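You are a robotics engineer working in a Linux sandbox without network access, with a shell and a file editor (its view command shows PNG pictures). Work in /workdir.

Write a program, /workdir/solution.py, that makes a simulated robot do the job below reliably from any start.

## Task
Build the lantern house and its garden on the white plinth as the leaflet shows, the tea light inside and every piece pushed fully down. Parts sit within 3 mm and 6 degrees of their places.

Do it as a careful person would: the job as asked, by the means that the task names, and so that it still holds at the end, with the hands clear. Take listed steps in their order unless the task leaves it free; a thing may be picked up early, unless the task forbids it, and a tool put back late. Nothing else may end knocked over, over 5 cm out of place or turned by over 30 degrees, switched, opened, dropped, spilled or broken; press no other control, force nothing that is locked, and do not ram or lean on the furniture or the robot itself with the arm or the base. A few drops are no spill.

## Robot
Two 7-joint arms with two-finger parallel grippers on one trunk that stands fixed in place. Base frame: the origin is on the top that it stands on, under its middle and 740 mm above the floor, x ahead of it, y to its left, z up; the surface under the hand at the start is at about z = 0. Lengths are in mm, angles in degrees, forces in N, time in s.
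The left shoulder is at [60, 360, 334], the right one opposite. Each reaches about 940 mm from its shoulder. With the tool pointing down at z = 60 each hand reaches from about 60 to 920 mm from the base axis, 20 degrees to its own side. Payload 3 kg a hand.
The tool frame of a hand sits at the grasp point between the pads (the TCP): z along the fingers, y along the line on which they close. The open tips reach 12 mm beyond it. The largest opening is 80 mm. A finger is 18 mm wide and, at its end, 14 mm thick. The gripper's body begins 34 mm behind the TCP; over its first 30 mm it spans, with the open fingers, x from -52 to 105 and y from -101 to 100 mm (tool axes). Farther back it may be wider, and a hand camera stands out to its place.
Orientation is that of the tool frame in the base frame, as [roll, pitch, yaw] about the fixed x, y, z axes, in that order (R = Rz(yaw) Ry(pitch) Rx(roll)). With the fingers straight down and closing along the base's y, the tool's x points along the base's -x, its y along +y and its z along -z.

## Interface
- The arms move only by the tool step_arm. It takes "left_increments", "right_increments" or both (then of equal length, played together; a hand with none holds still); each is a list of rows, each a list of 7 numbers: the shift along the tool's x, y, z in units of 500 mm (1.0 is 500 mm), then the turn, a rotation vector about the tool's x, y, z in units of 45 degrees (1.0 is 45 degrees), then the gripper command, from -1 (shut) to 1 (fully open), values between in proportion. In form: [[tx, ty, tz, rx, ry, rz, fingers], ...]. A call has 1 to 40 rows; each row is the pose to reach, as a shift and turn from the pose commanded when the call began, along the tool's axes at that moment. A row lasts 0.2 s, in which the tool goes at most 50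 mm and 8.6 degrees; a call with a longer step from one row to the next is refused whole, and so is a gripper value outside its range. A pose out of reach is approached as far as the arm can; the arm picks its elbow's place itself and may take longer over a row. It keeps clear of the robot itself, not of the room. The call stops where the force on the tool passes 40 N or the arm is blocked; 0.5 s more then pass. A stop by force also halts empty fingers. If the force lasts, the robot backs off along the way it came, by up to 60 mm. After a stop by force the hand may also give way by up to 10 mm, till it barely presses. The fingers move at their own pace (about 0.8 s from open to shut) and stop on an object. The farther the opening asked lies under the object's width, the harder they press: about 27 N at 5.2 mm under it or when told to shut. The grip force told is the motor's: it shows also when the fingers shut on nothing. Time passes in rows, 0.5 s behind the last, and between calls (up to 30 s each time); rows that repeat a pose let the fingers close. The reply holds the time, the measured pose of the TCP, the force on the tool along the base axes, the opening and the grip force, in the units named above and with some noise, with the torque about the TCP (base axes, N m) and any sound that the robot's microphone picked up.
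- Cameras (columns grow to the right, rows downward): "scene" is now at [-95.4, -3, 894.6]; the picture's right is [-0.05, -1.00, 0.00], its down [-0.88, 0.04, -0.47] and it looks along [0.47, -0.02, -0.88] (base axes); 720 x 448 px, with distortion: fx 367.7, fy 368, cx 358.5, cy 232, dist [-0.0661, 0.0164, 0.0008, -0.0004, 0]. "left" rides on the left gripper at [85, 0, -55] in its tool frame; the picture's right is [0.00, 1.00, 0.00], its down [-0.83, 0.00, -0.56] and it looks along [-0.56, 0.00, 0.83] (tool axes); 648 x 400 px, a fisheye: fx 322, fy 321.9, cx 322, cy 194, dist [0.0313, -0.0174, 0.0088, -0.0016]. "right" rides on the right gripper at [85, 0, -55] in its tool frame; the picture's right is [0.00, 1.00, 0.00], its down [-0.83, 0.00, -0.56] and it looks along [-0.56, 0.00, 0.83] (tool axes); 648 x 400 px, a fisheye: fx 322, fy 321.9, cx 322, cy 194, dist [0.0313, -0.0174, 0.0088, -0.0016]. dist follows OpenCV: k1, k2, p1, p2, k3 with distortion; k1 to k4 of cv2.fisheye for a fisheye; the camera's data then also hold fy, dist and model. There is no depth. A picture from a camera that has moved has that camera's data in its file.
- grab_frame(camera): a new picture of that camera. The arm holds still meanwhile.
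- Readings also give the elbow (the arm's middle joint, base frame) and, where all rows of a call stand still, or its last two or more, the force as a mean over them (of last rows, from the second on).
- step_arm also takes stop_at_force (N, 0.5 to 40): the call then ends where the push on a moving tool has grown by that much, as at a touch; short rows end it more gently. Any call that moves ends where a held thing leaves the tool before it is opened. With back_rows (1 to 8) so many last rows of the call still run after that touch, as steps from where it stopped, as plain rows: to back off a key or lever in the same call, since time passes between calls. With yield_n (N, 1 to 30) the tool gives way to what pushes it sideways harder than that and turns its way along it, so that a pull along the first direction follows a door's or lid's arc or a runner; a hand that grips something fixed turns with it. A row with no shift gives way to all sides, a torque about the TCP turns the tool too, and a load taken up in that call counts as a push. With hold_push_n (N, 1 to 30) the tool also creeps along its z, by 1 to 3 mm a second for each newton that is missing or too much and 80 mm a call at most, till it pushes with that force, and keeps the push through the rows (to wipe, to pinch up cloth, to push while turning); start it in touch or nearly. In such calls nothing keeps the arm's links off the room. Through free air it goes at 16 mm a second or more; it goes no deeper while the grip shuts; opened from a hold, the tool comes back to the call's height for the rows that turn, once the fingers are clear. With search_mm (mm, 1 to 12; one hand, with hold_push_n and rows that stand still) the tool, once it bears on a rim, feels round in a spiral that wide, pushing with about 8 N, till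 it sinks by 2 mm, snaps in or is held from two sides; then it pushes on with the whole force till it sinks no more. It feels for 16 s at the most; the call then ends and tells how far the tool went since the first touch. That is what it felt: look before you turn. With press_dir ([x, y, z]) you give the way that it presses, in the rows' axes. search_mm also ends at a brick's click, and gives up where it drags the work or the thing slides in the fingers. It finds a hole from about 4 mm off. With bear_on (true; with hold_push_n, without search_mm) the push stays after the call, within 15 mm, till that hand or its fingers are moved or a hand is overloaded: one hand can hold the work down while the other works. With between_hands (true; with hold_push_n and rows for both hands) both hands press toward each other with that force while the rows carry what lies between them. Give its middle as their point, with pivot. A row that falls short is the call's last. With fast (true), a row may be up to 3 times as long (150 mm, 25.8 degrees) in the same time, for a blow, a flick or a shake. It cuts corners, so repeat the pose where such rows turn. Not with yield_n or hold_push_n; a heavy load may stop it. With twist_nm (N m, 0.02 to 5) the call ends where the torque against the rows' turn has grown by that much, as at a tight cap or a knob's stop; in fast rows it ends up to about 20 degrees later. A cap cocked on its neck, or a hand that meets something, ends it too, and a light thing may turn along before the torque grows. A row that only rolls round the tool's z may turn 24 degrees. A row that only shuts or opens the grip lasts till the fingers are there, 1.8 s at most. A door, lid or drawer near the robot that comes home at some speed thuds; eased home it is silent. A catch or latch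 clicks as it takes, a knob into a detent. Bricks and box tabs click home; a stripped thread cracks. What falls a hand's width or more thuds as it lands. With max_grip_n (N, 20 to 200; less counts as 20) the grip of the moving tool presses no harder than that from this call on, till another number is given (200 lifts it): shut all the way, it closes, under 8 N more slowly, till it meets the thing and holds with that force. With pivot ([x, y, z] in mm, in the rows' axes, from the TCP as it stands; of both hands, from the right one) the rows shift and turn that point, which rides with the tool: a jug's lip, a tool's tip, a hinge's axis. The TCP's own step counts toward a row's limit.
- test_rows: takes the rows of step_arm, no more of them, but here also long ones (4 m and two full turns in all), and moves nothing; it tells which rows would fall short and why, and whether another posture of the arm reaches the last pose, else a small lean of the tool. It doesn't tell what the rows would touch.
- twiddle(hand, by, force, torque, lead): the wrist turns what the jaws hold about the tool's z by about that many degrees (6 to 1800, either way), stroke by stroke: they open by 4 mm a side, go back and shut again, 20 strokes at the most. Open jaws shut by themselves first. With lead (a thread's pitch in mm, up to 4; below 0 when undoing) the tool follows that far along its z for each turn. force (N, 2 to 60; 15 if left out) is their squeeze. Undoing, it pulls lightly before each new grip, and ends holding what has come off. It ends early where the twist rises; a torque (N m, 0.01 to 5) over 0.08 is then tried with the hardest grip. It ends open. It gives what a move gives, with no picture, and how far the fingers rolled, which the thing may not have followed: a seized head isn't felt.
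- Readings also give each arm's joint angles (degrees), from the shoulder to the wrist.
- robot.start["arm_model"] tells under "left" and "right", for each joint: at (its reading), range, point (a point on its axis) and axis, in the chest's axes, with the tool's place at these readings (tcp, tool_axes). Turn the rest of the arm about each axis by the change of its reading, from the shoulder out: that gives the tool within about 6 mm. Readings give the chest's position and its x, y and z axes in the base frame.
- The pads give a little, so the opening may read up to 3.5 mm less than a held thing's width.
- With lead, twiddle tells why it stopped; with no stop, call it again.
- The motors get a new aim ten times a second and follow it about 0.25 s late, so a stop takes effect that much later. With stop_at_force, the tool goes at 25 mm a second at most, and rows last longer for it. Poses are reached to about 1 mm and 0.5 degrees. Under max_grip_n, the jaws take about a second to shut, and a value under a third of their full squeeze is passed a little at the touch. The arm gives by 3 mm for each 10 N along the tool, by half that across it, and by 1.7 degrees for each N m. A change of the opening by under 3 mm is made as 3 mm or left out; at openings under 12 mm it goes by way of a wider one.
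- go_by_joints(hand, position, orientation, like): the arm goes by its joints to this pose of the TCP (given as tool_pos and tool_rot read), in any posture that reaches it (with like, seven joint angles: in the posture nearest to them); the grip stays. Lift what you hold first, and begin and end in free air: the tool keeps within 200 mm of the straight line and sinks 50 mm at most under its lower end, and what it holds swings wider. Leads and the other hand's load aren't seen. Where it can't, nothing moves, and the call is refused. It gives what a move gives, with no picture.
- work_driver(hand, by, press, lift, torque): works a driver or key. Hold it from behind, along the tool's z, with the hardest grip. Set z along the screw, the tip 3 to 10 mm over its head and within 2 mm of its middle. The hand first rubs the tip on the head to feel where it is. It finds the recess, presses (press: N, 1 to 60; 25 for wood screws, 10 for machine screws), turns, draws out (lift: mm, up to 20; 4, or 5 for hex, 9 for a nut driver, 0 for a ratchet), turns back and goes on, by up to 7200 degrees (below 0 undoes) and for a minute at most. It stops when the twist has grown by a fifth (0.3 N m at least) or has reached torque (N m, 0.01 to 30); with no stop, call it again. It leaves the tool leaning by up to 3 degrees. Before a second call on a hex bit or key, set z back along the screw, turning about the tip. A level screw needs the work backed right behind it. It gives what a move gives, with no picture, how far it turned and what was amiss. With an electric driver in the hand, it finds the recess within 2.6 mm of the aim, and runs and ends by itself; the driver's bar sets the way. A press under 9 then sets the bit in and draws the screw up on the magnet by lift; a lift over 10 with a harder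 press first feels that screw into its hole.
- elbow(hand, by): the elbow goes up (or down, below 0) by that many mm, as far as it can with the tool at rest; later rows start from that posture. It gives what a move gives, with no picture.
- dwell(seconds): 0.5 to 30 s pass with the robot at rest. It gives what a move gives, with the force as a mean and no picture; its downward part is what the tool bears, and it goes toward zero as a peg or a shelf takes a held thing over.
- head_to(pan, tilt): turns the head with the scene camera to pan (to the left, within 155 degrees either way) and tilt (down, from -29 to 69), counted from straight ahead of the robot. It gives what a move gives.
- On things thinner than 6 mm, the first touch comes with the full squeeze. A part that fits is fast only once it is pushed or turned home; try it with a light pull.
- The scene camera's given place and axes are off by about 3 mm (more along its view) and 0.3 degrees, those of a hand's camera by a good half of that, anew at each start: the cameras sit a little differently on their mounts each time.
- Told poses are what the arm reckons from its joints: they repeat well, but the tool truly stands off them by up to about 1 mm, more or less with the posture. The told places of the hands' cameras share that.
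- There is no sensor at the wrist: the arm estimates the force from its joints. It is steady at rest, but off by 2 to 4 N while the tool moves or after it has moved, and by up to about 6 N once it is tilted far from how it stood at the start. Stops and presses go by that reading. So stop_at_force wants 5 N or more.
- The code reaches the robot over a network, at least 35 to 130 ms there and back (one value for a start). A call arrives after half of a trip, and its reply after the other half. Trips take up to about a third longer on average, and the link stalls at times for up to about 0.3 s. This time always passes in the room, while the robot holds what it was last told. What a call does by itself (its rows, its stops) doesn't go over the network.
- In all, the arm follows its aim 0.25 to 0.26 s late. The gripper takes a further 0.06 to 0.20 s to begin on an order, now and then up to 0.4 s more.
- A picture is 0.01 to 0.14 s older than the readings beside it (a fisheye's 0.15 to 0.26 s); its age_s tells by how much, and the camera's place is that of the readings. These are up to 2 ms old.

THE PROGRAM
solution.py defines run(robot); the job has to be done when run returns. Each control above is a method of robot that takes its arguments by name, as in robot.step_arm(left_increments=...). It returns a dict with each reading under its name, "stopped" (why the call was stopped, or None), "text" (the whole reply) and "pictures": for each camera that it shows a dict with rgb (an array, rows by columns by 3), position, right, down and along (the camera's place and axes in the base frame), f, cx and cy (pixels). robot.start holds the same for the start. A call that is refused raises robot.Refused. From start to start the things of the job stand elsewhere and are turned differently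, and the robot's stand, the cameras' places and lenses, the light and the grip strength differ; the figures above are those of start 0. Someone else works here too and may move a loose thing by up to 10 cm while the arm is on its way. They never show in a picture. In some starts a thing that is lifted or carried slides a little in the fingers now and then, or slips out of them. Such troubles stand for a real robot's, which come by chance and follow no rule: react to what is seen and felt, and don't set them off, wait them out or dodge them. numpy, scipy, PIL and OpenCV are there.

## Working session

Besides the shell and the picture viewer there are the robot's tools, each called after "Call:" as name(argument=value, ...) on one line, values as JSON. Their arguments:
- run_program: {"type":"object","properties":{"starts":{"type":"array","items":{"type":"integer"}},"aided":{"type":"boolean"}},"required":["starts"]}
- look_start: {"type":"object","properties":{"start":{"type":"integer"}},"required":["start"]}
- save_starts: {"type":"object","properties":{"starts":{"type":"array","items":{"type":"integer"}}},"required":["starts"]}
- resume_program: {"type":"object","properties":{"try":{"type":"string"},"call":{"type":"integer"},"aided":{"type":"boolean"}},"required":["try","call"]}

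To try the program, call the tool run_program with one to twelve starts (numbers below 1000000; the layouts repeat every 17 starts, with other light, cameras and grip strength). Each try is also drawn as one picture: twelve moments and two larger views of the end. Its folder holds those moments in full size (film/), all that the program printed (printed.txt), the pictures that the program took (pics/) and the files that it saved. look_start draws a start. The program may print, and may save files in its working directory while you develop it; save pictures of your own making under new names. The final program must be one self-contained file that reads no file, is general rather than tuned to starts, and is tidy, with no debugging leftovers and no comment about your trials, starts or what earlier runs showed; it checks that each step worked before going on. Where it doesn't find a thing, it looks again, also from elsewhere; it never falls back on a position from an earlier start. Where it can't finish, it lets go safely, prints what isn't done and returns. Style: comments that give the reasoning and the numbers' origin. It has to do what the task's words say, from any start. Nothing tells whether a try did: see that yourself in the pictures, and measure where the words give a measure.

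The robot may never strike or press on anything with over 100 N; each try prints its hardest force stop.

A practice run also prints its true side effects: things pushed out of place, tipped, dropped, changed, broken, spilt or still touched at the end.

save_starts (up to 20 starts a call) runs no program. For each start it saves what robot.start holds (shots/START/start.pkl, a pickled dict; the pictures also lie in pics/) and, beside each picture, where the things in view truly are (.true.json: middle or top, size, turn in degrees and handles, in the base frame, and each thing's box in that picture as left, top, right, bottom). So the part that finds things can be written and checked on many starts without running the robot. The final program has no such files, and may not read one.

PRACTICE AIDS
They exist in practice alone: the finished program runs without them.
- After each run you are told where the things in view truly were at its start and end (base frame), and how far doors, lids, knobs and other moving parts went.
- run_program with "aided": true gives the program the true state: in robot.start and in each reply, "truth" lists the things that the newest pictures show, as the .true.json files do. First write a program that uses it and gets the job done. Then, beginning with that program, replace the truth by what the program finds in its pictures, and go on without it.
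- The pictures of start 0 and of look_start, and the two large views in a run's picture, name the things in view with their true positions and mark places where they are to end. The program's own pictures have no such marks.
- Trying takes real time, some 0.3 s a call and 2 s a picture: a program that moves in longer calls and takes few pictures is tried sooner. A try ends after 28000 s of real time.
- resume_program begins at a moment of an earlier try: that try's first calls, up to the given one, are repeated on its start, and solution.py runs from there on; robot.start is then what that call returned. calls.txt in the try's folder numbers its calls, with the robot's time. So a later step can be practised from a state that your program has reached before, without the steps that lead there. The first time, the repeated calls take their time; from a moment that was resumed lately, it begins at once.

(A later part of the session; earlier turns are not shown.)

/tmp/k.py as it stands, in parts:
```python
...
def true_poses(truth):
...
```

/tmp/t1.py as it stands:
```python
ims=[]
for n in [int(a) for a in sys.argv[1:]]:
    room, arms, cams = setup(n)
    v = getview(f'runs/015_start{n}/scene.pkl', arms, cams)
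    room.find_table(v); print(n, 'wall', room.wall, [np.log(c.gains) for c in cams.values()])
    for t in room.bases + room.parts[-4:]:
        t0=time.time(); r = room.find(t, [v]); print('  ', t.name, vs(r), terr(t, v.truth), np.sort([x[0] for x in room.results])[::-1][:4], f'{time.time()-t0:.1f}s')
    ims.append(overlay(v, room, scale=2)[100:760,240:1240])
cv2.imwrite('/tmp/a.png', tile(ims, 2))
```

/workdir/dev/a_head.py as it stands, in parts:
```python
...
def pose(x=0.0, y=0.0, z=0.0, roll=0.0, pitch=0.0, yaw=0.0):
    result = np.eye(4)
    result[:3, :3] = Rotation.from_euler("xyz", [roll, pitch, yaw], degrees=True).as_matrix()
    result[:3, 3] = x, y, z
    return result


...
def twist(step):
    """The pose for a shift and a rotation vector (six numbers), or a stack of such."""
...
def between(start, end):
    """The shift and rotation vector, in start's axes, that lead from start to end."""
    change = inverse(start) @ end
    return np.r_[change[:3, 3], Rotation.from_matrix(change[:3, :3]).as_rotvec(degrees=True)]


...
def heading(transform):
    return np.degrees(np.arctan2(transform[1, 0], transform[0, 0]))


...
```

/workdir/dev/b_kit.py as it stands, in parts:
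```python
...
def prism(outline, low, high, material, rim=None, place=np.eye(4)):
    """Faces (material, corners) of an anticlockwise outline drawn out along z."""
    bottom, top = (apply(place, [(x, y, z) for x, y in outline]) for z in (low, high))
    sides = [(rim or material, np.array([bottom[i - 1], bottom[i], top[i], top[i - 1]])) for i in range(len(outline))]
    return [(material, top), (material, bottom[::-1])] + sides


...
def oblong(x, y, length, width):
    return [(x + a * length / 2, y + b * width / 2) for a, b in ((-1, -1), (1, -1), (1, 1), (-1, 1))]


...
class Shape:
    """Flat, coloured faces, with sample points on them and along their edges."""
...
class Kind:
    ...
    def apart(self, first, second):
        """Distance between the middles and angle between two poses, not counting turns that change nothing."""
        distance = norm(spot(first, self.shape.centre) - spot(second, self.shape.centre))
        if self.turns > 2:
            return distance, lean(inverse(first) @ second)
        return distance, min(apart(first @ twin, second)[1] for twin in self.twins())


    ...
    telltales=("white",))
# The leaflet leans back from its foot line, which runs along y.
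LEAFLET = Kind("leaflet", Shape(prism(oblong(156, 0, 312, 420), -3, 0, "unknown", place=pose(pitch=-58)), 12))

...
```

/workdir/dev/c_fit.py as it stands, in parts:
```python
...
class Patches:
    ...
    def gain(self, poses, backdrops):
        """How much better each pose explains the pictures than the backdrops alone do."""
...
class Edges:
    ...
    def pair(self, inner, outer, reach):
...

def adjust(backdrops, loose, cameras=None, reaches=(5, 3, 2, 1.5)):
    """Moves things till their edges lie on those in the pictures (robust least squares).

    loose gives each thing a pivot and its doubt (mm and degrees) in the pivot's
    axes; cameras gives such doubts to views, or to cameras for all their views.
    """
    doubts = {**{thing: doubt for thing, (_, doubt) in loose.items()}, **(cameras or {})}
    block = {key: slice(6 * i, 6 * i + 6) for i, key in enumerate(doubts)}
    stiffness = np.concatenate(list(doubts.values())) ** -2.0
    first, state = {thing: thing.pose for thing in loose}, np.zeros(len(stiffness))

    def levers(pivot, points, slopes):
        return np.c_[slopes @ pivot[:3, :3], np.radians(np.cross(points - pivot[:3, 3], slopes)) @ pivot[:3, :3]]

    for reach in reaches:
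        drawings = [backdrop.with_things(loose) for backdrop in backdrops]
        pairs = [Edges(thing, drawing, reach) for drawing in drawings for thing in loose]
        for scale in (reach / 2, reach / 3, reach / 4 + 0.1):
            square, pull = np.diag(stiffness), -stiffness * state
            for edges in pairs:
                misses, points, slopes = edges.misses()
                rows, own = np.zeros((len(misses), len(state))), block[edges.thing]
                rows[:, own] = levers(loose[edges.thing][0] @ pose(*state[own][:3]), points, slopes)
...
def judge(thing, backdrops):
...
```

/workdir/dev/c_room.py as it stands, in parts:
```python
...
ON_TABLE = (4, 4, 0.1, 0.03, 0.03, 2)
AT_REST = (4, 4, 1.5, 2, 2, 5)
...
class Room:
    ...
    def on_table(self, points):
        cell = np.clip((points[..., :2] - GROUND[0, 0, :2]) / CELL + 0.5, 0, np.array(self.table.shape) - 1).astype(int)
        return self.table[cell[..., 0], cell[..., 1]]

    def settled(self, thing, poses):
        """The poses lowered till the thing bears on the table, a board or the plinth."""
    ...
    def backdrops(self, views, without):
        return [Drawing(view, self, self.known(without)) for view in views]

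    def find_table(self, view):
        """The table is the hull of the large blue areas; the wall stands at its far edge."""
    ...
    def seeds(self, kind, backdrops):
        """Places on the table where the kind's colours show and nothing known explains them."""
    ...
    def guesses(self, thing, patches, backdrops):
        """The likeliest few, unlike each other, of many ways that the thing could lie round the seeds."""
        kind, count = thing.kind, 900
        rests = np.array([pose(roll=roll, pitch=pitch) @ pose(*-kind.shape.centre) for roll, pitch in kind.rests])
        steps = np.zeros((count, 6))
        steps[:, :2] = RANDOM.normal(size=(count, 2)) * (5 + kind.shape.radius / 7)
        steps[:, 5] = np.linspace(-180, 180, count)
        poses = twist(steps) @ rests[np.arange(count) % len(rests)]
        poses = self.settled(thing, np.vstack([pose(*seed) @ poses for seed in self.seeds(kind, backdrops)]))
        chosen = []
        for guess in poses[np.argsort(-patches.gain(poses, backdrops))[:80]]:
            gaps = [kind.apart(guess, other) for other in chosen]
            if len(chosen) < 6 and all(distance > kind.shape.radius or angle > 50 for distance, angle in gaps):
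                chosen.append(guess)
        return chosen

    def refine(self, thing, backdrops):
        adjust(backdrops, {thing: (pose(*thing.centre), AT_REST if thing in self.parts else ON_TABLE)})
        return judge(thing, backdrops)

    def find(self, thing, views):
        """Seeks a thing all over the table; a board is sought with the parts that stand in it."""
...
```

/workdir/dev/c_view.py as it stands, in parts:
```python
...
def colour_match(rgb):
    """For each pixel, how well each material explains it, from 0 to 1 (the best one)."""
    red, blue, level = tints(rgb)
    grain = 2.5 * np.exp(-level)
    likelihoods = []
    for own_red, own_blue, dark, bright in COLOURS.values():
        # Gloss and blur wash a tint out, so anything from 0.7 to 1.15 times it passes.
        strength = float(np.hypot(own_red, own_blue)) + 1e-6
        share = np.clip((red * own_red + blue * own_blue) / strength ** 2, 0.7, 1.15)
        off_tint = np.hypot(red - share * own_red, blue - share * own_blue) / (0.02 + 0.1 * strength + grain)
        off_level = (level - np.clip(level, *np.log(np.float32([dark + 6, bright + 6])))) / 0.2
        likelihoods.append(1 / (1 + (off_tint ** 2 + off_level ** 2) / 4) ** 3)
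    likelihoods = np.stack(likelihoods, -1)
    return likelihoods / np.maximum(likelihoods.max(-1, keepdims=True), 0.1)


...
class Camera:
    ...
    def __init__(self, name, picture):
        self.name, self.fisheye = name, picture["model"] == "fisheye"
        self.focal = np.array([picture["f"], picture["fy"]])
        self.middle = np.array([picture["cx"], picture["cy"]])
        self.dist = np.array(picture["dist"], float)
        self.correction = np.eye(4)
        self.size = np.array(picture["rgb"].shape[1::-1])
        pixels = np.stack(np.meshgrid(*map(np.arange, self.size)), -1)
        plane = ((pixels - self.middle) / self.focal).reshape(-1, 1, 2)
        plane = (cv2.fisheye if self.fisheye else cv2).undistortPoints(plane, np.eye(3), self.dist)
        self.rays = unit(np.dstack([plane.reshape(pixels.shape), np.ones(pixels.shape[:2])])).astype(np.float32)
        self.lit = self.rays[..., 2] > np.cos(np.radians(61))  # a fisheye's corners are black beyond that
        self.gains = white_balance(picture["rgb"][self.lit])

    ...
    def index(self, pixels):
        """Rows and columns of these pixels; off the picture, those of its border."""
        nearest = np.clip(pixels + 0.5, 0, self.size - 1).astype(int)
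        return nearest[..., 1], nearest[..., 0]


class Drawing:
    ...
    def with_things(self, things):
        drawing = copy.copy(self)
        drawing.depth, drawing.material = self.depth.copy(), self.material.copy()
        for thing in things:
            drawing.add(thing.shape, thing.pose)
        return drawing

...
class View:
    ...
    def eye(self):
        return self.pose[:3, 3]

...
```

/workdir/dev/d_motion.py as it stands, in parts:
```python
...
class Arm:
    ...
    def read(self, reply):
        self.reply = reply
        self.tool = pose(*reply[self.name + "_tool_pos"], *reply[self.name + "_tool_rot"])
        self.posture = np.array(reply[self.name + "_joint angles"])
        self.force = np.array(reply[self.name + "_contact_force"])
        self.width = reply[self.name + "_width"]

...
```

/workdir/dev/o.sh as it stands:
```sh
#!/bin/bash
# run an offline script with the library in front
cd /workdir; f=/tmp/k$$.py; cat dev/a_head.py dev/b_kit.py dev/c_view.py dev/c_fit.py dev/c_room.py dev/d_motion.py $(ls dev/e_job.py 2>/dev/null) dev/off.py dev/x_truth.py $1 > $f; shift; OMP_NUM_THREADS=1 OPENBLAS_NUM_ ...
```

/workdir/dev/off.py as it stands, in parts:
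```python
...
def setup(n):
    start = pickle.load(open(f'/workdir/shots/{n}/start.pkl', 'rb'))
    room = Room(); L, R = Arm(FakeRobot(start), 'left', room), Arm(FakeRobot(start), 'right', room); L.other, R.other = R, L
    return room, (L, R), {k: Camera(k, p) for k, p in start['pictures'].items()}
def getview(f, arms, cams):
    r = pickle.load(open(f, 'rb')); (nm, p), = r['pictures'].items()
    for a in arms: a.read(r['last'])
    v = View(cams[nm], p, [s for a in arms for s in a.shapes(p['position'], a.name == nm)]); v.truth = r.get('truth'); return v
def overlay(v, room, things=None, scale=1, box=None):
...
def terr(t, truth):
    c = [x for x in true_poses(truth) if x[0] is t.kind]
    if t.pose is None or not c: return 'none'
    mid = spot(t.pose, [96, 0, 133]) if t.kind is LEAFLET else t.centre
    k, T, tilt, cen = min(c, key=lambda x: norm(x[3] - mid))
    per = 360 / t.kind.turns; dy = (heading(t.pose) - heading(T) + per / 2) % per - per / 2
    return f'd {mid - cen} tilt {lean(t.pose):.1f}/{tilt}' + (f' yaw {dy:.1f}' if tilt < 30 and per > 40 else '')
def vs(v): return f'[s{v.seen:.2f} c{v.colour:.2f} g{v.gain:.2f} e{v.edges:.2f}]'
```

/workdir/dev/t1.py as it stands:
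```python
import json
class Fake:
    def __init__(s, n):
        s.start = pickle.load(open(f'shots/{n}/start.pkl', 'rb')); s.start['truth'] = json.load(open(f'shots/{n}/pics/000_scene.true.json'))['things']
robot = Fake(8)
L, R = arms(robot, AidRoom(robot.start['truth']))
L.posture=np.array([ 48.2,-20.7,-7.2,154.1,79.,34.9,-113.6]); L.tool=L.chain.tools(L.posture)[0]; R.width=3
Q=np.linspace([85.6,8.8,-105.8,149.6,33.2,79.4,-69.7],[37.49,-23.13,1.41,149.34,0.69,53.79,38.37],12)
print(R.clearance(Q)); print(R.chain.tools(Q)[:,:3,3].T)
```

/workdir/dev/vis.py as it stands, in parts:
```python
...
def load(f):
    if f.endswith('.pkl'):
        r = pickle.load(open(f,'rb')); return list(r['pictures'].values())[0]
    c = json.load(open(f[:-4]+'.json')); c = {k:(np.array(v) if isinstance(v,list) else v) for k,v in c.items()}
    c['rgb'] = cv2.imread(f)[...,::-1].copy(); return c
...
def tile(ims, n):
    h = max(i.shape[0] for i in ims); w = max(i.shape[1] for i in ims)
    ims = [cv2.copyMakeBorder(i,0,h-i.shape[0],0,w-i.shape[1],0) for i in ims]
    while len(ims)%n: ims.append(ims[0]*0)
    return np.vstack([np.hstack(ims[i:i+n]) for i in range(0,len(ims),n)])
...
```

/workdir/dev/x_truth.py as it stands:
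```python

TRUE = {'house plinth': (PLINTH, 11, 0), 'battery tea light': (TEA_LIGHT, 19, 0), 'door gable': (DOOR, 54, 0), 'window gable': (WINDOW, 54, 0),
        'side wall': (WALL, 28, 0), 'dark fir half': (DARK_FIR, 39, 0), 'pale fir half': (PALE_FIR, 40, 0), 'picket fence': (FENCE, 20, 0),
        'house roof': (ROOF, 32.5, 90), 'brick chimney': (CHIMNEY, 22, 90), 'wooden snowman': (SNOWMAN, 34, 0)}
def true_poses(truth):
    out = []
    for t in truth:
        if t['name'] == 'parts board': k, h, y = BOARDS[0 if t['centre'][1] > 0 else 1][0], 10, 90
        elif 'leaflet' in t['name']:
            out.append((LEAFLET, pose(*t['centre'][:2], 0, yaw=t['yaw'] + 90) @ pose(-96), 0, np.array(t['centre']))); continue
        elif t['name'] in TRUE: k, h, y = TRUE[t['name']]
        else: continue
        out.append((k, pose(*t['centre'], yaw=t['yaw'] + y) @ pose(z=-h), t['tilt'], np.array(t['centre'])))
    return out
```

```bash
cd /workdir; sed -i 's/place=pose(pitch=-58)), 12))/place=pose(pitch=-58)), 12),\n               telltales=("unknown",))/' dev/b_kit.py; sed -i "s/, \[np.log(c.gains) for c in cams.values()\]//" /tmp/t1.py; dev/o.sh /tmp/t1.py 1 9 15 16
```

```text
1 wall 748
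   plinth [s0.97 c0.93 g0.86 e0.86] d [-0.12 -1.91  0.02] tilt 0.0/0 yaw 0.3 [5.58 4.77 3.26 3.19] 0.5s
   house parts board [s0.62 c0.98 g0.94 e0.93] none [5.07 2.91 2.6  2.  ] 0.5s
   garden parts board [s0.80 c0.81 g0.79 e0.96] d [ 4.5  -5.67  0.  ] tilt 0.0/0 yaw -0.0 [4.83 4.08 3.4  2.72] 0.5s
   leaflet [s1.00 c0.94 g0.43 e0.39] none [3.75 3.69] 0.2s
   roof [s0.90 c0.93 g0.85 e0.51] d [156.22 196.38 -11.8 ] tilt 139.4/0 yaw 88.3 [4.48 3.92 3.85 3.75] 0.6s
   snowman [s0.87 c0.76 g0.62 e0.10] none [2.31 2.17 2.09 2.04] 1.0s
   chimney [s0.67 c0.95 g0.91 e0.86] d [ 2.36 -3.78  4.98] tilt 89.8/88 [4.96 4.76 4.68 4.58] 0.6s
   tea light [s0.84 c1.00 g0.93 e0.26] none [4.   3.96 3.95 3.75] 0.6s
9 wall 744
   plinth [s0.96 c0.94 g0.86 e0.98] d [1.8  2.07 0.  ] tilt 0.0/0 yaw -0.1 [5.84 4.95 3.47 3.34] 0.5s
   house parts board [s0.49 c0.97 g0.90 e0.87] d [ 2.76  3.74 -0.01] tilt 0.0/0 yaw 0.1 [4.65 3.49 2.39 1.81] 0.6s
   garden parts board [s0.87 c0.81 g0.78 e0.80] none [4.65 3.93 2.65 1.89] 0.4s
   leaflet [s1.00 c0.94 g0.42 e0.47] none [3.83] 0.2s
   roof [s0.89 c0.83 g0.67 e0.92] d [1.25 4.48 1.1 ] tilt 1.3/0 yaw -0.3 [4.43 2.58 2.34 2.26] 0.6s
   snowman [s0.92 c0.67 g0.46 e0.26] none [2.29 2.28 2.11 2.07] 0.8s
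   chimney [s0.67 c0.78 g0.52 e0.78] d [-0.59  4.75  1.11] tilt 4.7/0 yaw -9.9 [3.37 3.18 2.65 1.81] 0.6s
   tea light [s0.90 c0.87 g0.70 e0.54] none [3.82 3.7  3.65 3.52] 0.7s
15 wall 704
   plinth [s0.98 c0.90 g0.82 e0.73] d [6.85 4.27 0.02] tilt 0.0/0 yaw 0.6 [5.15 4.49 3.29 3.09] 0.6s
   house parts board [s0.45 c0.97 g0.91 e0.91] d [8.68 9.69 0.01] tilt 0.0/0 yaw 0.1 [4.79 3.22 2.52 2.21] 0.6s
   garden parts board [s0.86 c0.77 g0.75 e0.92] none [4.75 4.11 2.81 2.09] 0.4s
   leaflet [s1.00 c0.92 g0.41 e0.23] none [3.28 3.05] 0.3s
   roof [s0.91 c0.87 g0.82 e0.32] none [3.86 3.86 3.71 3.68] 0.5s
   snowman [s0.88 c0.68 g0.61 e0.37] none [2.73 2.67 2.32 2.31] 1.0s
   chimney [s0.63 c0.80 g0.76 e0.37] none [2.97 2.6  2.43 2.39] 0.6s
   tea light [s0.86 c1.00 g0.94 e0.23] none [3.95 3.9  3.87 3.62] 0.6s
16 wall 748
   plinth [s0.97 c0.94 g0.88 e0.94] d [ 2.67 -0.43  0.02] tilt 0.0/0 yaw -0.2 [5.68 4.93 3.27 3.24] 0.5s
   house parts board [s0.64 c0.97 g0.93 e0.96] none [5.08 2.83 1.99 1.95] 0.6s
   garden parts board [s0.82 c0.81 g0.79 e0.93] d [ 5.91 -2.68 -0.01] tilt 0.0/0 yaw -0.2 [4.8  3.76 3.65 2.59] 0.6s
   leaflet [s1.00 c0.91 g0.37 e0.48] none [3.69] 0.2s
   roof [s0.92 c0.88 g0.76 e0.97] d [ 6.48 -1.59  0.61] tilt 1.6/0 yaw -0.3 [4.83 3.67 2.75 2.66] 0.6s
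   snowman [s0.79 c0.70 g0.48 e0.84] d [ 6.31 -3.03 -0.5 ] tilt 94.5/94 [3.35 0.96 0.91 0.67] 1.0s
   chimney [s0.64 c0.92 g0.91 e0.68] d [ 2.1  -0.53 10.05] tilt 67.3/88 [4.2  4.02 3.88 3.74] 0.6s
   tea light [s0.84 c0.86 g0.78 e0.89] d [4.43 0.69 0.2 ] tilt 14.9/17 [4.48 3.98 3.9  3.43] 0.7s
```

```bash
cd /workdir; cat > /tmp/t2.py <<'E'
ims=[]
for n in [1,15]:
    room, arms, cams = setup(n)
    v = getview(f'runs/015_start{n}/scene.pkl', arms, cams)
    room.find_table(v)
    for t in room.bases: room.find(t,[v])
    best=max(room.results,key=lambda r:r[0])[2]
    T=[x for x in true_poses(v.truth) if x[0] is LEAFLET][0][1]; print(between(T,best))
    room.leaflet.pose=best
    ims.append(overlay(v, room, [room.leaflet], scale=4, box=880))
cv2.imwrite('/tmp/a.png', tile(ims, 2)[120:760])
E
dev/o.sh /tmp/t2.py
```

```text
Traceback (most recent call last):
  File "/tmp/k2527.py", line 1207, in <module>
    T=[x for x in true_poses(v.truth) if x[0] is LEAFLET][0][1]; print(between(T,best))
      ~~~~~~~~~~~~~~~~~~~~~~~~~~~~~~~~~~~~~~~~~~~~~~~~~~~^^^
IndexError: list index out of range
```

View /tmp/a.png

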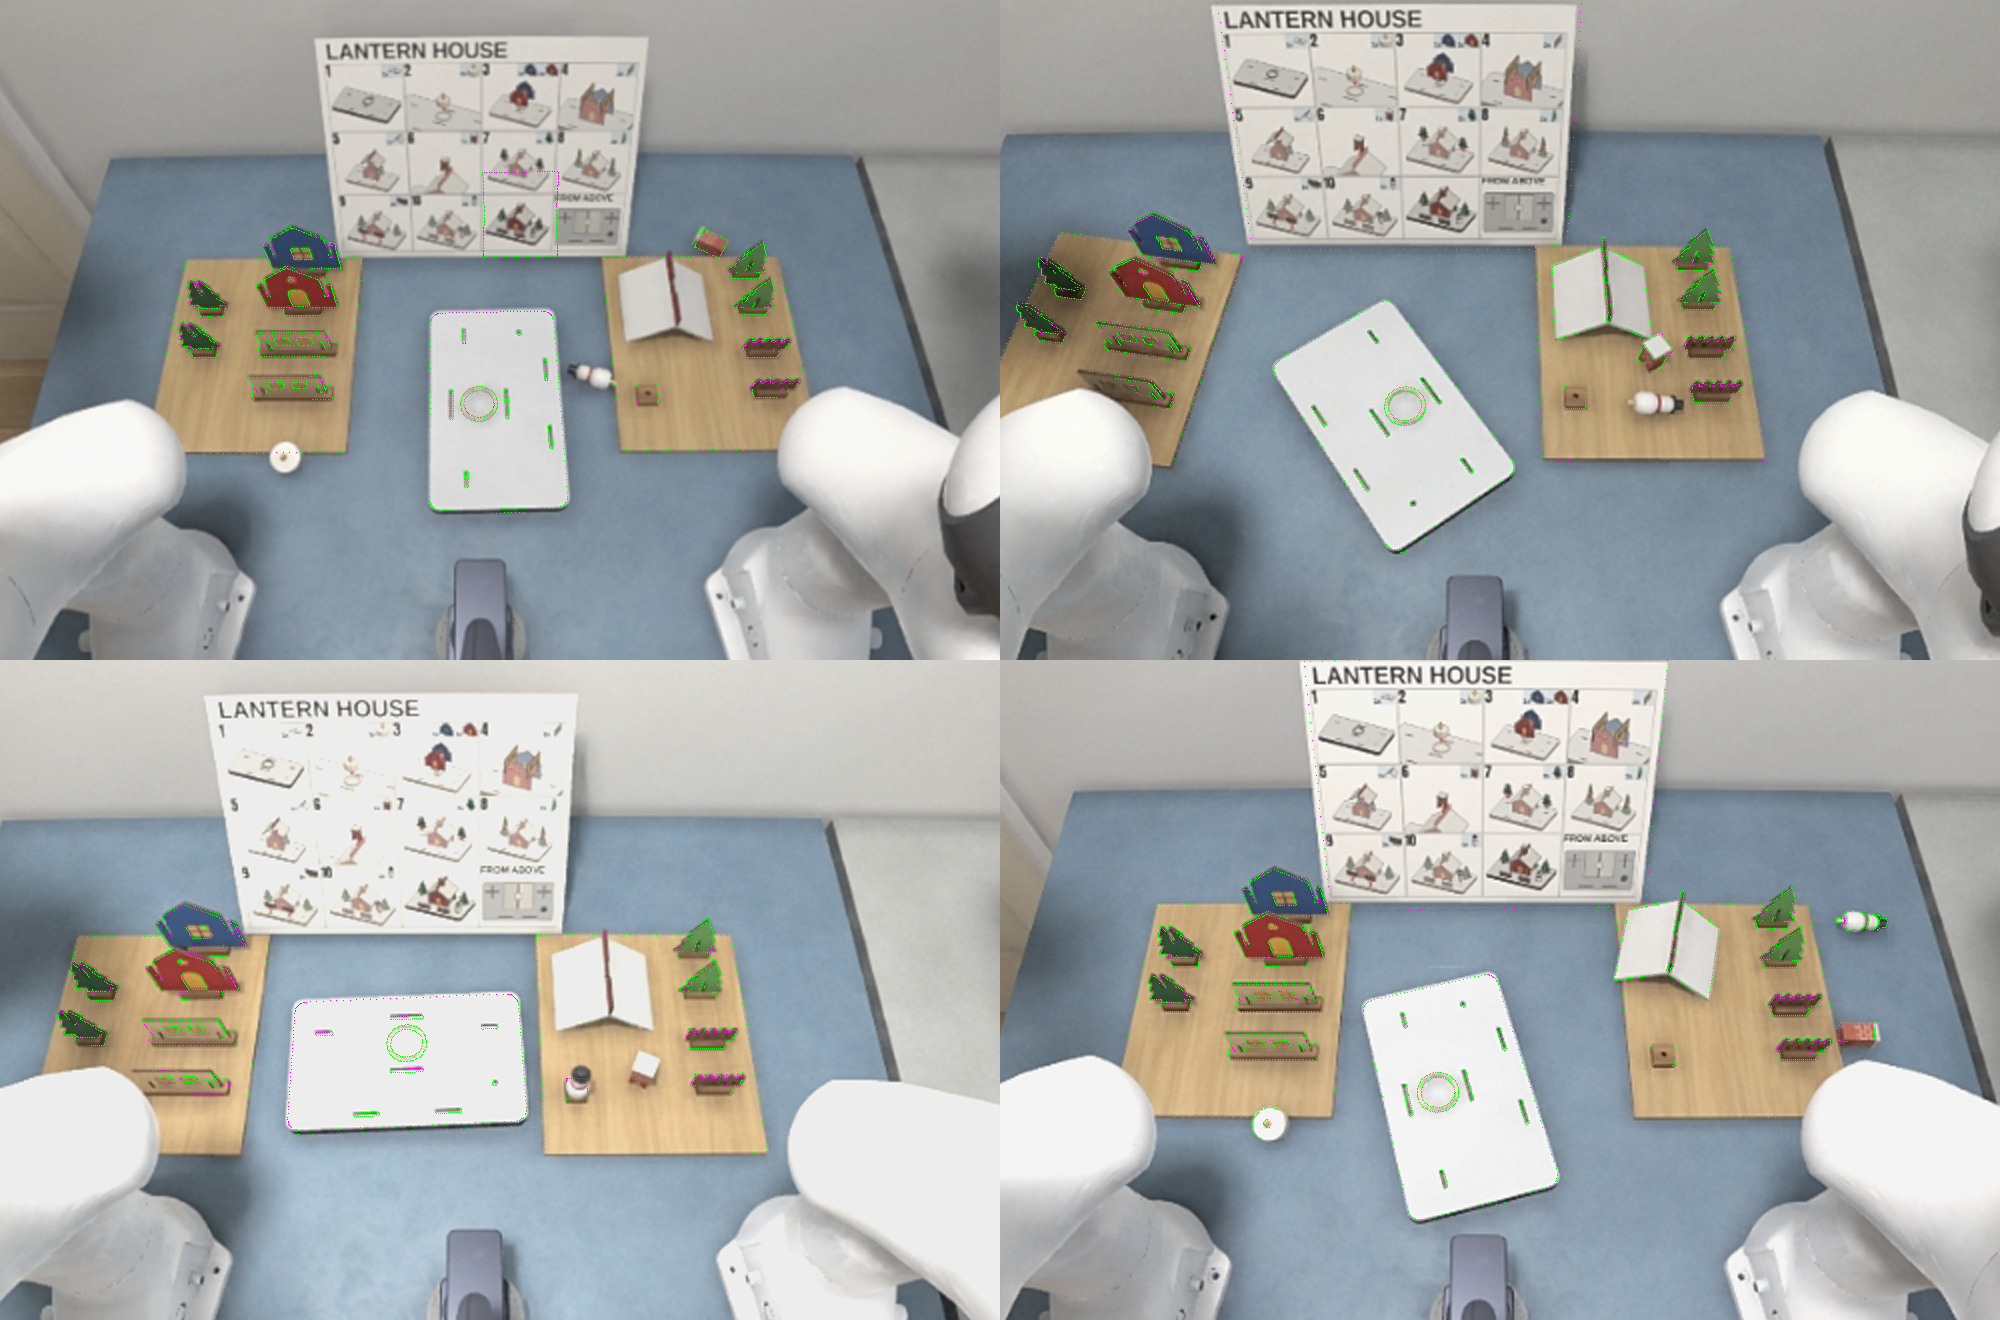

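```bash
cd /workdir; cat > /tmp/t2.py <<'E'
res={}
for n in [1,4,6,10]:
    room, arms, cams = setup(n)
    v = getview(f'runs/015_start{n}/scene.pkl', arms, cams)
    room.find_table(v)
    for t in room.bases: room.find(t,[v])
    best=max(room.results,key=lambda r:r[0])[2]
    B=room.bases[:3]; adjust(room.backdrops([v],B),{b:(b.pose,ON_TABLE) for b in B},{v.camera:(3,3,6,.3,.3,.3)}); print(between(np.eye(4),v.camera.correction))
    bd=room.backdrops([v],[room.leaflet])
    for pitch in (53,54,55,56,57):
        for ln in (312,316,320,324):
            room.leaflet.shape=Shape(prism(oblong(ln/2, 0, ln, 420), 0, 3, "unknown", place=pose(pitch=-pitch)), 12); room.leaflet.pose=best
            room.refine(room.leaflet,bd); res.setdefault((pitch,ln),[]).append(room.refine(room.leaflet,bd).edges)
for k in sorted(res,key=lambda k:-np.mean(res[k]))[:5]: print(k,np.array(res[k]))
E
dev/o.sh /tmp/t2.py
```

```text
[ 0.88  2.37  3.72  0.18 -0.07  0.09]Traceback (most recent call last):
  File "/tmp/k2552.py", line 1207, in <module>
    B=room.bases[:3]; adjust(room.backdrops([v],B),{b:(b.pose,ON_TABLE) for b in B},{v.camera:(3,3,6,.3,.3,.3)}); print(between(np.eye(4),v.camera.correction))
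                      ~~~~~~^^^^^^^^^^^^^^^^^^^^^^^^^^^^^^^^^^^^^^^^^^^^^^^^^^^^^^^^^^^^^^^^^^^^^^^^^^^^^^^^^^^^
  File "/tmp/k2552.py", line 628, in adjust
    drawings = [backdrop.with_things(loose) for backdrop in backdrops]
                ~~~~~~~~~~~~~~~~~~~~^^^^^^^
  File "/tmp/k2552.py", line 455, in with_things
    drawing.add(thing.shape, thing.pose)
    ~~~~~~~~~~~^^^^^^^^^^^^^^^^^^^^^^^^^
  File "/tmp/k2552.py", line 459, in add
    camera, local = self.view.camera, inverse(self.view.pose) @ place
                                      ~~~~~~~~~~~~~~~~~~~~~~~~^~~~~~~
ValueError: matmul: Input operand 1 does not have enough dimensions (has 0, gufunc core with signature (n?,k),(k,m?)->(n?,m?) requires 1)
```

```bash
cd /workdir; python3 - <<'E'
s=open('/workdir/dev/c_room.py').read()
s=s.replace('''        adjust(backdrops, {thing: (pose(*thing.centre), AT_REST if thing in self.parts else ON_TABLE)})
        return judge(thing, backdrops)
''','''        return fit(backdrops, {thing: (pose(*thing.centre), AT_REST if thing in self.parts else ON_TABLE)})[thing]
''')
open('/workdir/dev/c_room.py','w').write(s)
s=open('/workdir/dev/c_fit.py').read()
s+='''

def fit(backdrops, loose, trusted=None):
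    """Adjusts the things and judges each. All views but the trusted one may be off by their camera's doubt."""
    views = [backdrop.view for backdrop in backdrops]
    adjust(backdrops, loose, {view: view.camera.doubt for view in views if view is not trusted})
    verdicts = {thing: judge(thing, [backdrop.with_things(set(loose) - {thing}) for backdrop in backdrops])
                for thing in loose}
    for view in views:
        view.correction = np.eye(4)
    return verdicts
'''
s=s.replace("def adjust(backdrops, loose, cameras=None, reaches=(5, 3, 2, 1.5)):","def adjust(backdrops, loose, cameras):").replace("for reach in reaches:","for reach in (5, 3, 2, 1.5):").replace("**(cameras or {})","**cameras")
open('/workdir/dev/c_fit.py','w').write(s)
s=open('/workdir/dev/c_view.py').read()
s=s.replace('''        self.correction = np.eye(4)
        self.size''','''        self.correction = np.eye(4)
        self.doubt = np.array([3, 3, 6, 0.3, 0.3, 0.3]) * (0.55 if self.fisheye else 1)  # as stated for the mounts
        self.size''')
open('/workdir/dev/c_view.py','w').write(s)
E
dev/o.sh /tmp/t2.py
```

```text
[ 1.3   2.02  4.04  0.18 -0.05  0.13]Traceback (most recent call last):
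  File "/tmp/k2574.py", line 1218, in <module>
    B=room.bases[:3]; adjust(room.backdrops([v],B),{b:(b.pose,ON_TABLE) for b in B},{v.camera:(3,3,6,.3,.3,.3)}); print(between(np.eye(4),v.camera.correction))
                      ~~~~~~^^^^^^^^^^^^^^^^^^^^^^^^^^^^^^^^^^^^^^^^^^^^^^^^^^^^^^^^^^^^^^^^^^^^^^^^^^^^^^^^^^^^
  File "/tmp/k2574.py", line 629, in adjust
    drawings = [backdrop.with_things(loose) for backdrop in backdrops]
                ~~~~~~~~~~~~~~~~~~~~^^^^^^^
  File "/tmp/k2574.py", line 456, in with_things
    drawing.add(thing.shape, thing.pose)
    ~~~~~~~~~~~^^^^^^^^^^^^^^^^^^^^^^^^^
  File "/tmp/k2574.py", line 460, in add
    camera, local = self.view.camera, inverse(self.view.pose) @ place
                                      ~~~~~~~~~~~~~~~~~~~~~~~~^~~~~~~
ValueError: matmul: Input operand 1 does not have enough dimensions (has 0, gufunc core with signature (n?,k),(k,m?)->(n?,m?) requires 1)
```

```bash
cd /workdir; sed -i 's/\[1,4,6,10\]/[1,6,7,10,15]/' /tmp/t2.py; dev/o.sh /tmp/t2.py 2>&1 | tail -10; dev/o.sh /tmp/t1.py 4 | head -5
```

```text
  File "/tmp/k2596.py", line 629, in adjust
    drawings = [backdrop.with_things(loose) for backdrop in backdrops]
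                ~~~~~~~~~~~~~~~~~~~~^^^^^^^
  File "/tmp/k2596.py", line 456, in with_things
    drawing.add(thing.shape, thing.pose)
    ~~~~~~~~~~~^^^^^^^^^^^^^^^^^^^^^^^^^
  File "/tmp/k2596.py", line 460, in add
    camera, local = self.view.camera, inverse(self.view.pose) @ place
                                      ~~~~~~~~~~~~~~~~~~~~~~~~^~~~~~~
ValueError: matmul: Input operand 1 does not have enough dimensions (has 0, gufunc core with signature (n?,k),(k,m?)->(n?,m?) requires 1)
4 wall 692
   plinth [s0.96 c0.93 g0.83 e0.98] d [-1.76 -3.04  0.  ] tilt 0.0/0 yaw -0.5 [5.84 5.   3.54 3.36] 0.5s
   house parts board [s0.68 c0.99 g0.95 e0.94] none [5.18 3.   2.38 2.11] 0.4s
   garden parts board [s0.66 c0.77 g0.75 e0.93] d [ 2.23 -5.72 -0.  ] tilt 0.0/0 yaw -0.2 [4.26 3.7  3.44 3.31] 0.6s
   leaflet [s0.97 c0.95 g0.44 e0.53] none [3.96] 0.2s
```

```bash
cd /workdir; cat > /tmp/t3.py <<'E'
for n in [1,4,6,7,9,10,15,16]:
  for rep in range(3):
    room, arms, cams = setup(n)
    v = getview(f'runs/015_start{n}/scene.pkl', arms, cams)
    room.find_table(v)
    for t in room.bases[:3]:
        r=room.find(t,[v])
        if r.edges<0.8 or not r.good: print(n,t.name,vs(r),[(round(x[0],1),x[2][:2,3].round(),round(heading(x[2]))) for x in room.results])
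E
dev/o.sh /tmp/t3.py 2>&1 | sed 's/np.float64//g; s/array//g' | tail
```

```text
9 house parts board [s0.51 c0.96 g0.91 e0.77] [((4.5), ([388., 462.]), -9), ((1.5), ([ 339., -194.]), 21), ((2.2), ([359., 459.]), -178), ((2.6), ([ 386., -208.]), 180), ((1.8), ([413., 455.]), -178), ((1.7), ([ 351., -237.]), 98)]
```

```bash
cd /workdir; sed -i 's/for t in room.bases: room.find(t,\[v\])/for t in room.bases:\n        r=room.find(t,[v])\n        if not r.good: print(n,t.name,vs(r),[(round(x[0],1),vs(x[1]),x[2][:2,3].round(),round(heading(x[2]))) for x in room.results])/' /tmp/t2.py; dev/o.sh /tmp/t2.py 2>/dev/null | sed 's/np.float64//g; s/array//g' | tail
```

```text
[ 1.3   2.02  4.04  0.18 -0.05  0.13]
6 leaflet [s0.96 c0.93 g0.42 e0.45] [((3.9), '[s0.96 c0.93 g0.42 e0.45]', ([501.,  36.]), 4)]
[ 0.61  0.4   0.16  0.01 -0.06  0.04]
[ 1.45  1.79 -2.4   0.15 -0.08  0.18]
10 garden parts board [s0.75 c0.95 g0.88 e0.11] [((3.4), '[s0.82 c0.92 g0.86 e0.05]', ([427., 684.]), -180), ((2.1), '[s0.63 c0.60 g0.48 e0.23]', ([ 339., -385.]), -11), ((3.6), '[s0.75 c0.95 g0.88 e0.11]', ([403., 668.]), -95), ((3.4), '[s0.83 c0.93 g0.86 e0.09]', ([445., 661.]), 29), ((3.5), '[s0.81 c0.95 g0.89 e0.10]', ([420., 665.]), -16), ((2.0), '[s0.54 c0.64 g0.51 e0.17]', ([ 300., -396.]), -64)]
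10 leaflet [s0.96 c0.96 g0.40 e0.40] [((3.7), '[s0.97 c0.95 g0.40 e0.39]', ([496., -89.]), -8), ((3.7), '[s0.96 c0.96 g0.40 e0.40]', ([497., -89.]), -8)]
```

```bash
cd /workdir; python3 - <<'E'
s=open('/workdir/dev/c_room.py').read()
a=s.index("        poses = twist(steps) @ rests"); b=s.index("    def refine")
s=s[:a]+'''        scatter, guesses = twist(steps) @ rests[np.arange(count) % len(rests)], []
        for seed in self.seeds(kind, backdrops):
            poses, chosen = self.settled(thing, pose(*seed) @ scatter), []
            gains = patches.gain(poses, backdrops) - ~self.on_table(poses[:, :3, 3])
            for i in np.argsort(-gains)[:40]:
                if len(chosen) < 4 and all(kind.apart(poses[i], other)[1] > 50 for _, other in chosen):
                    chosen.append((gains[i], poses[i]))
            guesses += chosen
        return [guess for _, guess in sorted(guesses, key=lambda pair: -pair[0])[:7]]

'''+s[b:]
open('/workdir/dev/c_room.py','w').write(s)
s=open('/workdir/dev/c_view.py').read()
s=s.replace('''    likelihoods = np.stack(likelihoods, -1)
    return likelihoods / np.maximum(likelihoods.max(-1, keepdims=True), 0.1)
''','''    match = likelihoods / np.maximum(np.max(likelihoods, 0), 0.1)
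    match[0] = np.maximum(match[0], 0.6)  # what is not modelled is mostly grey, but may have any colour
    return np.ascontiguousarray(np.moveaxis(match, 0, -1))
''')
open('/workdir/dev/c_view.py','w').write(s)
E
sed -i 's/best=max(room.results,key=lambda r:r\[0\])\[2\]/best=pose(room.wall-214,max(room.results,key=lambda r:r[0])[2][1,3])/; s/^        if not r.good.*//' /tmp/t2.py; dev/o.sh /tmp/t2.py 2>&1 | sed 's/np.float64//g; s/array//g' | tail
```

```text
[ 1.14  1.66  4.37  0.19 -0.1   0.11]
[ 0.52  0.41  0.71  0.02 -0.06 -0.07]
[ 1.31  1.4  -2.16  0.17 -0.12  0.06]
[-0.37  1.   -0.45  0.1   0.04 -0.01]
[-2.34  0.4   7.1  -0.03  0.21 -0.2 ]
(56, 316) [0.55 0.69 0.71 0.6  0.37]
(57, 316) [0.53 0.69 0.7  0.61 0.38]
(56, 312) [0.45 0.68 0.71 0.61 0.45]
(54, 312) [0.48 0.68 0.68 0.61 0.43]
(57, 312) [0.48 0.68 0.71 0.62 0.37]
```

```bash
cd /workdir; cat > /tmp/t4.py <<'E'
ims=[]
for n in [1,15]:
    room, arms, cams = setup(n)
    v = getview(f'runs/015_start{n}/scene.pkl', arms, cams)
    room.find_table(v)
    B=room.bases[:3]
    for t in B: room.find(t,[v])
    adjust(room.backdrops([v],B),{b:(b.pose,ON_TABLE) for b in B},{v.camera:(3,3,6,.3,.3,.3)})
    import json
    T=[x for f in glob.glob(f'runs/015_start{n}/*.pkl') for x in true_poses(pickle.load(open(f,'rb'))['truth']) if x[0] is LEAFLET][0][1]; print(T[:3,3],heading(T))
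    room.leaflet.pose=T; room.leaflet.shape=Shape(prism(oblong(158, 0, 316, 420), 0, 3, "unknown", place=pose(pitch=-56)), 12)
    ims.append(overlay(v, room, [room.leaflet], scale=4, box=880))
cv2.imwrite('/tmp/a.png', tile(ims, 2)[150:720])
E
dev/o.sh /tmp/t4.py
```

```text
[534.  -5.   0.] 0.0
[484.  95.   0.] 0.0
```

View /tmp/a.png

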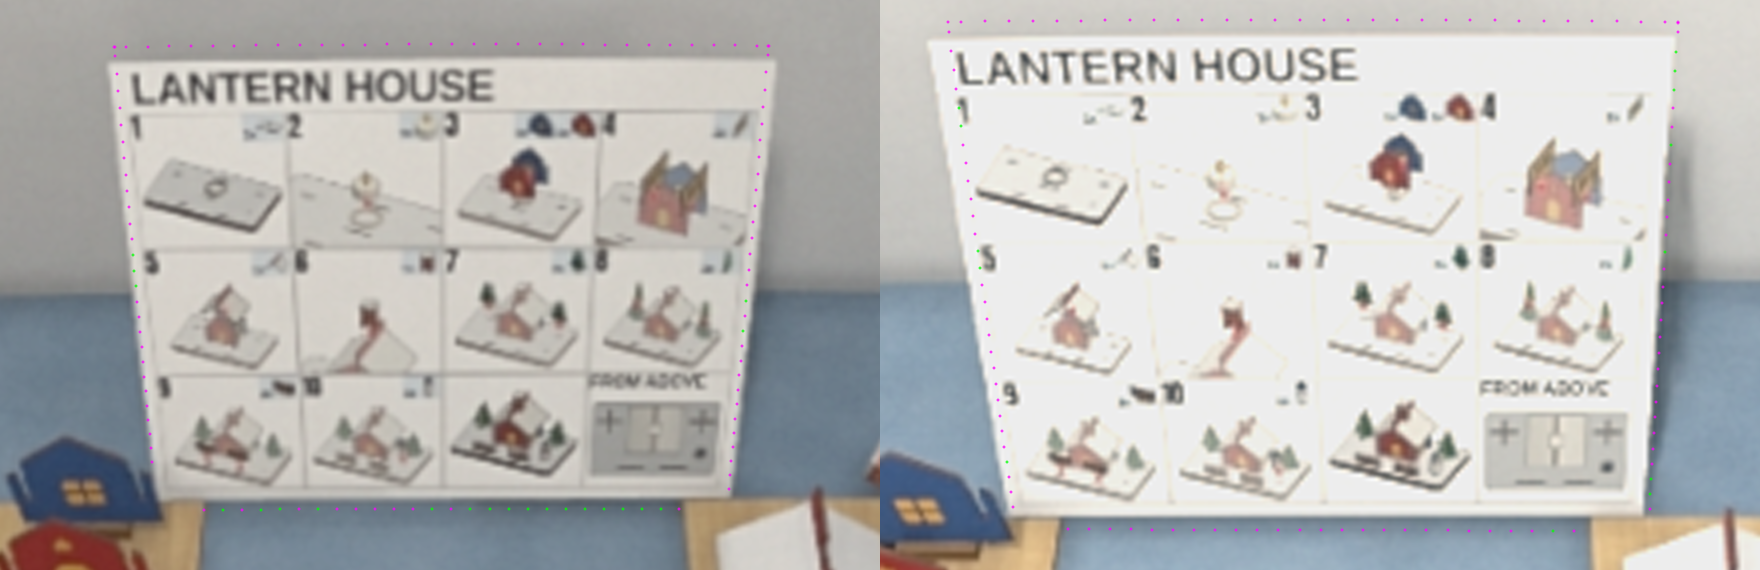

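```bash
cd /workdir; python3 - <<'E'
s=open('/workdir/dev/b_kit.py').read()
s=s.replace('oblong(156, 0, 312, 420), -3, 0, "unknown", place=pose(pitch=-58))','oblong(151.5, 0, 297, 420), -3, 0, "unknown", place=pose(pitch=-62))').replace("# The leaflet leans back","# The leaflet, an A3 sheet, leans back")
open('/workdir/dev/b_kit.py','w').write(s)
s=open('/tmp/t1.py').read()
s=s.replace("    room.find_table(v);","    v.truth=[t for f in glob.glob(f'runs/015_start{n}/*.pkl') for t in pickle.load(open(f,'rb'))['truth']]\n    room.find_table(v);").replace("print('  ', t.name, vs(r), terr(t, v.truth), np.sort([x[0] for x in room.results])[::-1][:4], f'{time.time()-t0:.1f}s')","(t in room.bases[:3] and r.edges>.8) or print('  ', t.name, vs(r), terr(t, v.truth), np.sort([x[0] for x in room.results])[::-1][:3].round(1))")
open('/tmp/t1.py','w').write(s)
E
dev/o.sh /tmp/t1.py 1 4 6 7 9 10 15 16
```

```text
1 wall 748
   leaflet [s1.00 c0.96 g0.44 e0.44] none [4.  2.  1.9]
   roof [s0.90 c0.93 g0.81 e0.38] none [4.1 4.1 4. ]
   snowman [s0.85 c0.72 g0.63 e0.36] none [2.9 2.7 2.5]
   chimney [s0.71 c0.96 g0.92 e0.79] d [ 1.9  -3.04  4.6 ] tilt 87.8/88 [4.9 4.8 4.5]
   tea light [s0.81 c1.00 g0.93 e0.32] none [4.1 4.1 4.1]
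4 wall 692
   leaflet [s1.00 c0.98 g0.47 e0.59] d [-3.24 -5.27 -1.24] tilt 0.0/0 yaw 3.1 [4.4 1.4 1.3]
   roof [s0.91 c0.85 g0.74 e0.90] d [-2.47 -5.21  1.05] tilt 0.8/0 yaw -0.4 [4.6 2.9 2.9]
   snowman [s0.75 c0.75 g0.66 e0.17] none [2.5 2.5 2.3]
   chimney [s0.72 c0.90 g0.84 e0.88] d [-7.16 -0.2   8.32] tilt 75.2/88 [4.8 4.7 4.5]
   tea light [s0.82 c0.84 g0.72 e0.89] d [-2.95 -3.63  0.6 ] tilt 21.5/19 [4.2 4.  3.5]
6 wall 700
   leaflet [s1.00 c0.96 g0.46 e0.42] none [3.9 1.6 1.5]
   roof [s0.89 c0.90 g0.83 e0.55] d [132.89 249.22 -12.81] tilt 143.9/0 yaw 85.5 [4.5 4.4 3.9]
   snowman [s0.52 c0.80 g0.73 e0.13] none [2.6 2.6 2.4]
   chimney [s0.66 c0.80 g0.58 e0.87] d [ 1.48 -4.36  1.02] tilt 4.6/0 yaw -2.0 [3.6 3.  2.8]
   tea light [s0.85 c1.00 g0.93 e0.36] none [4.2 4.1 4.1]
7 wall 748
   leaflet [s1.00 c0.97 g0.46 e0.46] d [ 2.91 -8.98 -1.24] tilt 0.0/0 yaw 2.9 [4.  1.8 0.7]
   roof [s0.91 c0.84 g0.73 e0.89] d [ 4.85 -5.34  0.96] tilt 0.9/0 yaw 0.0 [4.6 3.3 2.6]
   snowman [s0.47 c0.54 g0.26 e0.83] none [2.6 0.9 0.6]
   chimney [s0.69 c0.78 g0.54 e0.89] d [ 2.54 -3.85  1.92] tilt 8.5/0 yaw -83.5 [3.6 3.5 2.4]
   tea light [s0.82 c0.85 g0.74 e0.82] d [ 2.01 -6.28  3.23] tilt 10.8/0 [4.3 4.1 3.2]
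9 wall 744
   house parts board [s0.46 c0.97 g0.92 e0.77] d [ 2.55  1.84 -0.  ] tilt 0.0/0 yaw 0.3 [4.5 3.6 3.5]
   leaflet [s1.00 c0.96 g0.46 e0.39] none [3.9 2.3 2.1]
   roof [s0.89 c0.92 g0.84 e0.50] d [161.4  218.54 -12.69] tilt 137.1/0 yaw -88.7 [4.3 4.2 4. ]
   snowman [s0.72 c0.79 g0.70 e0.20] none [2.9 2.8 2.6]
   chimney [s0.64 c0.73 g0.67 e0.55] d [321.21 498.2  -13.6 ] tilt 84.9/0 yaw -38.0 [3.2 3.2 3.1]
   tea light [s0.86 c1.00 g0.93 e0.53] d [ 441.94 -304.06   -9.72] tilt 113.0/0 [4.6 4.3 4.1]
10 wall 692
   garden parts board [s0.51 c0.71 g0.69 e0.77] d [ 1.29 -0.35 -0.  ] tilt 0.0/0 yaw -179.9 [3.5 2.8 1.9]
   leaflet [s1.00 c0.97 g0.46 e0.52] d [ 7.21 -1.9  -1.24] tilt 0.0/0 yaw 2.2 [4.2 2.2 1.4]
   roof [s0.81 c0.81 g0.66 e0.86] d [-0.85  1.62  2.94] tilt 0.9/0 yaw -0.5 [4.1 2.9 2.9]
   snowman [s0.47 c0.87 g0.06 e0.59] d [ 47.47 -28.99 -18.39] tilt 80.8/0 [2.3 2.1 1.3]
   chimney [s0.83 c0.77 g0.72 e0.74] d [-5.13  7.64 11.39] tilt 55.4/88 [3.7 3.5 3.5]
   tea light [s0.86 c1.00 g0.91 e0.29] none [4.  3.6 3.6]
15 wall 704
   leaflet [s1.00 c0.96 g0.45 e0.35] none [3.7 1.5 1.4]
   roof [s0.86 c0.89 g0.82 e0.42] none [4.1 4.  4. ]
   snowman [s0.86 c0.67 g0.62 e0.25] none [2.5 2.5 2.5]
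   chimney [s0.63 c0.80 g0.76 e0.38] none [2.9 2.8 2.4]
   tea light [s0.85 c1.00 g0.95 e0.26] none [4.  4.  3.9]
16 wall 748
   leaflet [s1.00 c0.96 g0.44 e0.63] none [4.3 2.2 2.2]
   roof [s0.91 c0.89 g0.78 e0.96] d [ 4.44 -1.89  1.45] tilt 1.2/0 yaw -0.3 [4.7 3.  2.5]
   snowman [s0.81 c0.72 g0.53 e0.84] d [ 5.64 -2.54  0.36] tilt 97.6/94 [3.5 1.5 0.4]
   chimney [s0.58 c0.89 g0.84 e0.85] d [ 1.44 -1.08  7.77] tilt 71.9/88 [4.5 4.4 4. ]
   tea light [s0.81 c0.86 g0.79 e0.89] d [4.53 1.5  0.71] tilt 17.1/17 [4.6 3.6 3.6]
```

```bash
cd /workdir; cat > /tmp/t4.py <<'E'
ims=[]
for n in [1,4,6,7,15]:
    room, arms, cams = setup(n)
    v = getview(f'runs/015_start{n}/scene.pkl', arms, cams)
    room.find_table(v)
    B=room.bases[:3]
    for t in B: room.find(t,[v])
    V=[getview(f'runs/015_start{n}/{a}{i}.pkl', arms, cams) for a in 'lr' for i in (3,4,5)]
    P=room.plinth
    for k in range(2):
        adjust(room.backdrops(V+[v],[P]),{P:(P.pose,ON_TABLE)},{**{c:c.doubt for c in cams.values()},**{w:np.array([.5,.5,.5,.05,.05,.05]) for w in V}})
    print(n,terr(P,v.truth),vs(judge(P,room.backdrops(V,[P]))))
    for c in cams.values(): print('  ',c.name,between(np.eye(4),c.correction))
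    print('   view corr rms',np.sqrt(np.mean([between(np.eye(4),w.correction)**2 for w in V],0)))
    T=[x for f in glob.glob(f'runs/015_start{n}/*.pkl') for x in true_poses(pickle.load(open(f,'rb'))['truth']) if x[0] is LEAFLET][0][1]
    L=room.leaflet; L.pose=T@pose(8)
    for k in range(3): adjust(room.backdrops([v],[L]),{L:(L.pose,(9,9,9,3,3,3))},{})
    print('   leaflet',between(T,L.pose),vs(judge(L,room.backdrops([v],[L]))))
    ims.append(overlay(v, room, [room.leaflet], scale=4, box=880))
cv2.imwrite('/tmp/a.png', tile(ims[:2], 2)[150:720])
E
dev/o.sh /tmp/t4.py
```

```text
1 d [ 0.37  0.38 -0.01] tilt 0.1/0 yaw 0.2 [s0.99 c0.97 g0.77 e0.82]
   scene [-0.58  0.06 11.14 -0.09 -0.11  0.13]
   right [-0.68  2.13 -4.43 -0.09  0.02 -0.05]
   left [-1.    0.65 -1.24 -0.17  0.01 -0.05]
   view corr rms [0.36 0.38 0.31 0.02 0.04 0.05]
   leaflet [ 34.57   0.73 -13.45   0.41  -5.96   0.68] [s0.97 c0.97 g0.42 e0.66]
4 d [ 0.4  -0.62  0.01] tilt 0.1/0 yaw -0.2 [s1.00 c0.98 g0.85 e0.82]
   scene [-0.53 -0.17  3.4   0.08 -0.15 -0.24]
   right [ 0.76  1.37  0.4  -0.17 -0.04 -0.02]
   left [1.51 0.4  3.79 0.37 0.02 0.13]
   view corr rms [0.34 0.29 0.37 0.01 0.04 0.04]
   leaflet [ 38.51  -1.8  -13.95  -0.84  -6.55  -0.78] [s0.97 c0.97 g0.41 e0.77]
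6 d [-1.19 -1.42 -0.01] tilt 0.1/0 yaw -0.6 [s0.99 c0.98 g0.90 e0.86]
   scene [-0.82  1.36  4.63 -0.25 -0.12 -0.05]
   right [ 1.87  1.06 -1.23 -0.05  0.    0.17]
   left [ 1.09  0.84  3.16 -0.    0.07  0.05]
   view corr rms [0.34 0.24 0.47 0.02 0.02 0.04]
   leaflet [ 34.74  -1.31 -13.25   0.94  -6.27   1.  ] [s0.97 c0.97 g0.44 e0.73]
7 d [-0.94  0.71 -0.01] tilt 0.1/0 yaw -0.2 [s0.99 c0.97 g0.79 e0.84]
   scene [-1.79  0.67  0.36 -0.24 -0.24 -0.  ]
   right [ 0.87  0.1   3.07 -0.01 -0.13 -0.  ]
   left [ 0.03 -0.32  2.4  -0.02  0.13 -0.12]
   view corr rms [0.42 0.45 0.38 0.02 0.05 0.05]
   leaflet [ 29.2   -3.69 -12.78   0.16  -6.08   2.02] [s0.96 c0.97 g0.42 e0.72]
15 d [ 0.09  0.06 -0.01] tilt 0.1/0 yaw 0.5 [s0.99 c0.97 g0.78 e0.85]
   scene [ 0.61 -0.43 13.32 -0.52  0.16  0.01]
   right [-0.31  0.31  2.48 -0.1  -0.21 -0.05]
   left [-0.51 -0.9  -1.68  0.11  0.18  0.1 ]
   view corr rms [0.31 0.33 0.26 0.02 0.02 0.04]
   leaflet [-0.53 -5.92  9.41 -5.81 -3.59 -6.39] [s1.00 c0.96 g0.48 e0.44]
```

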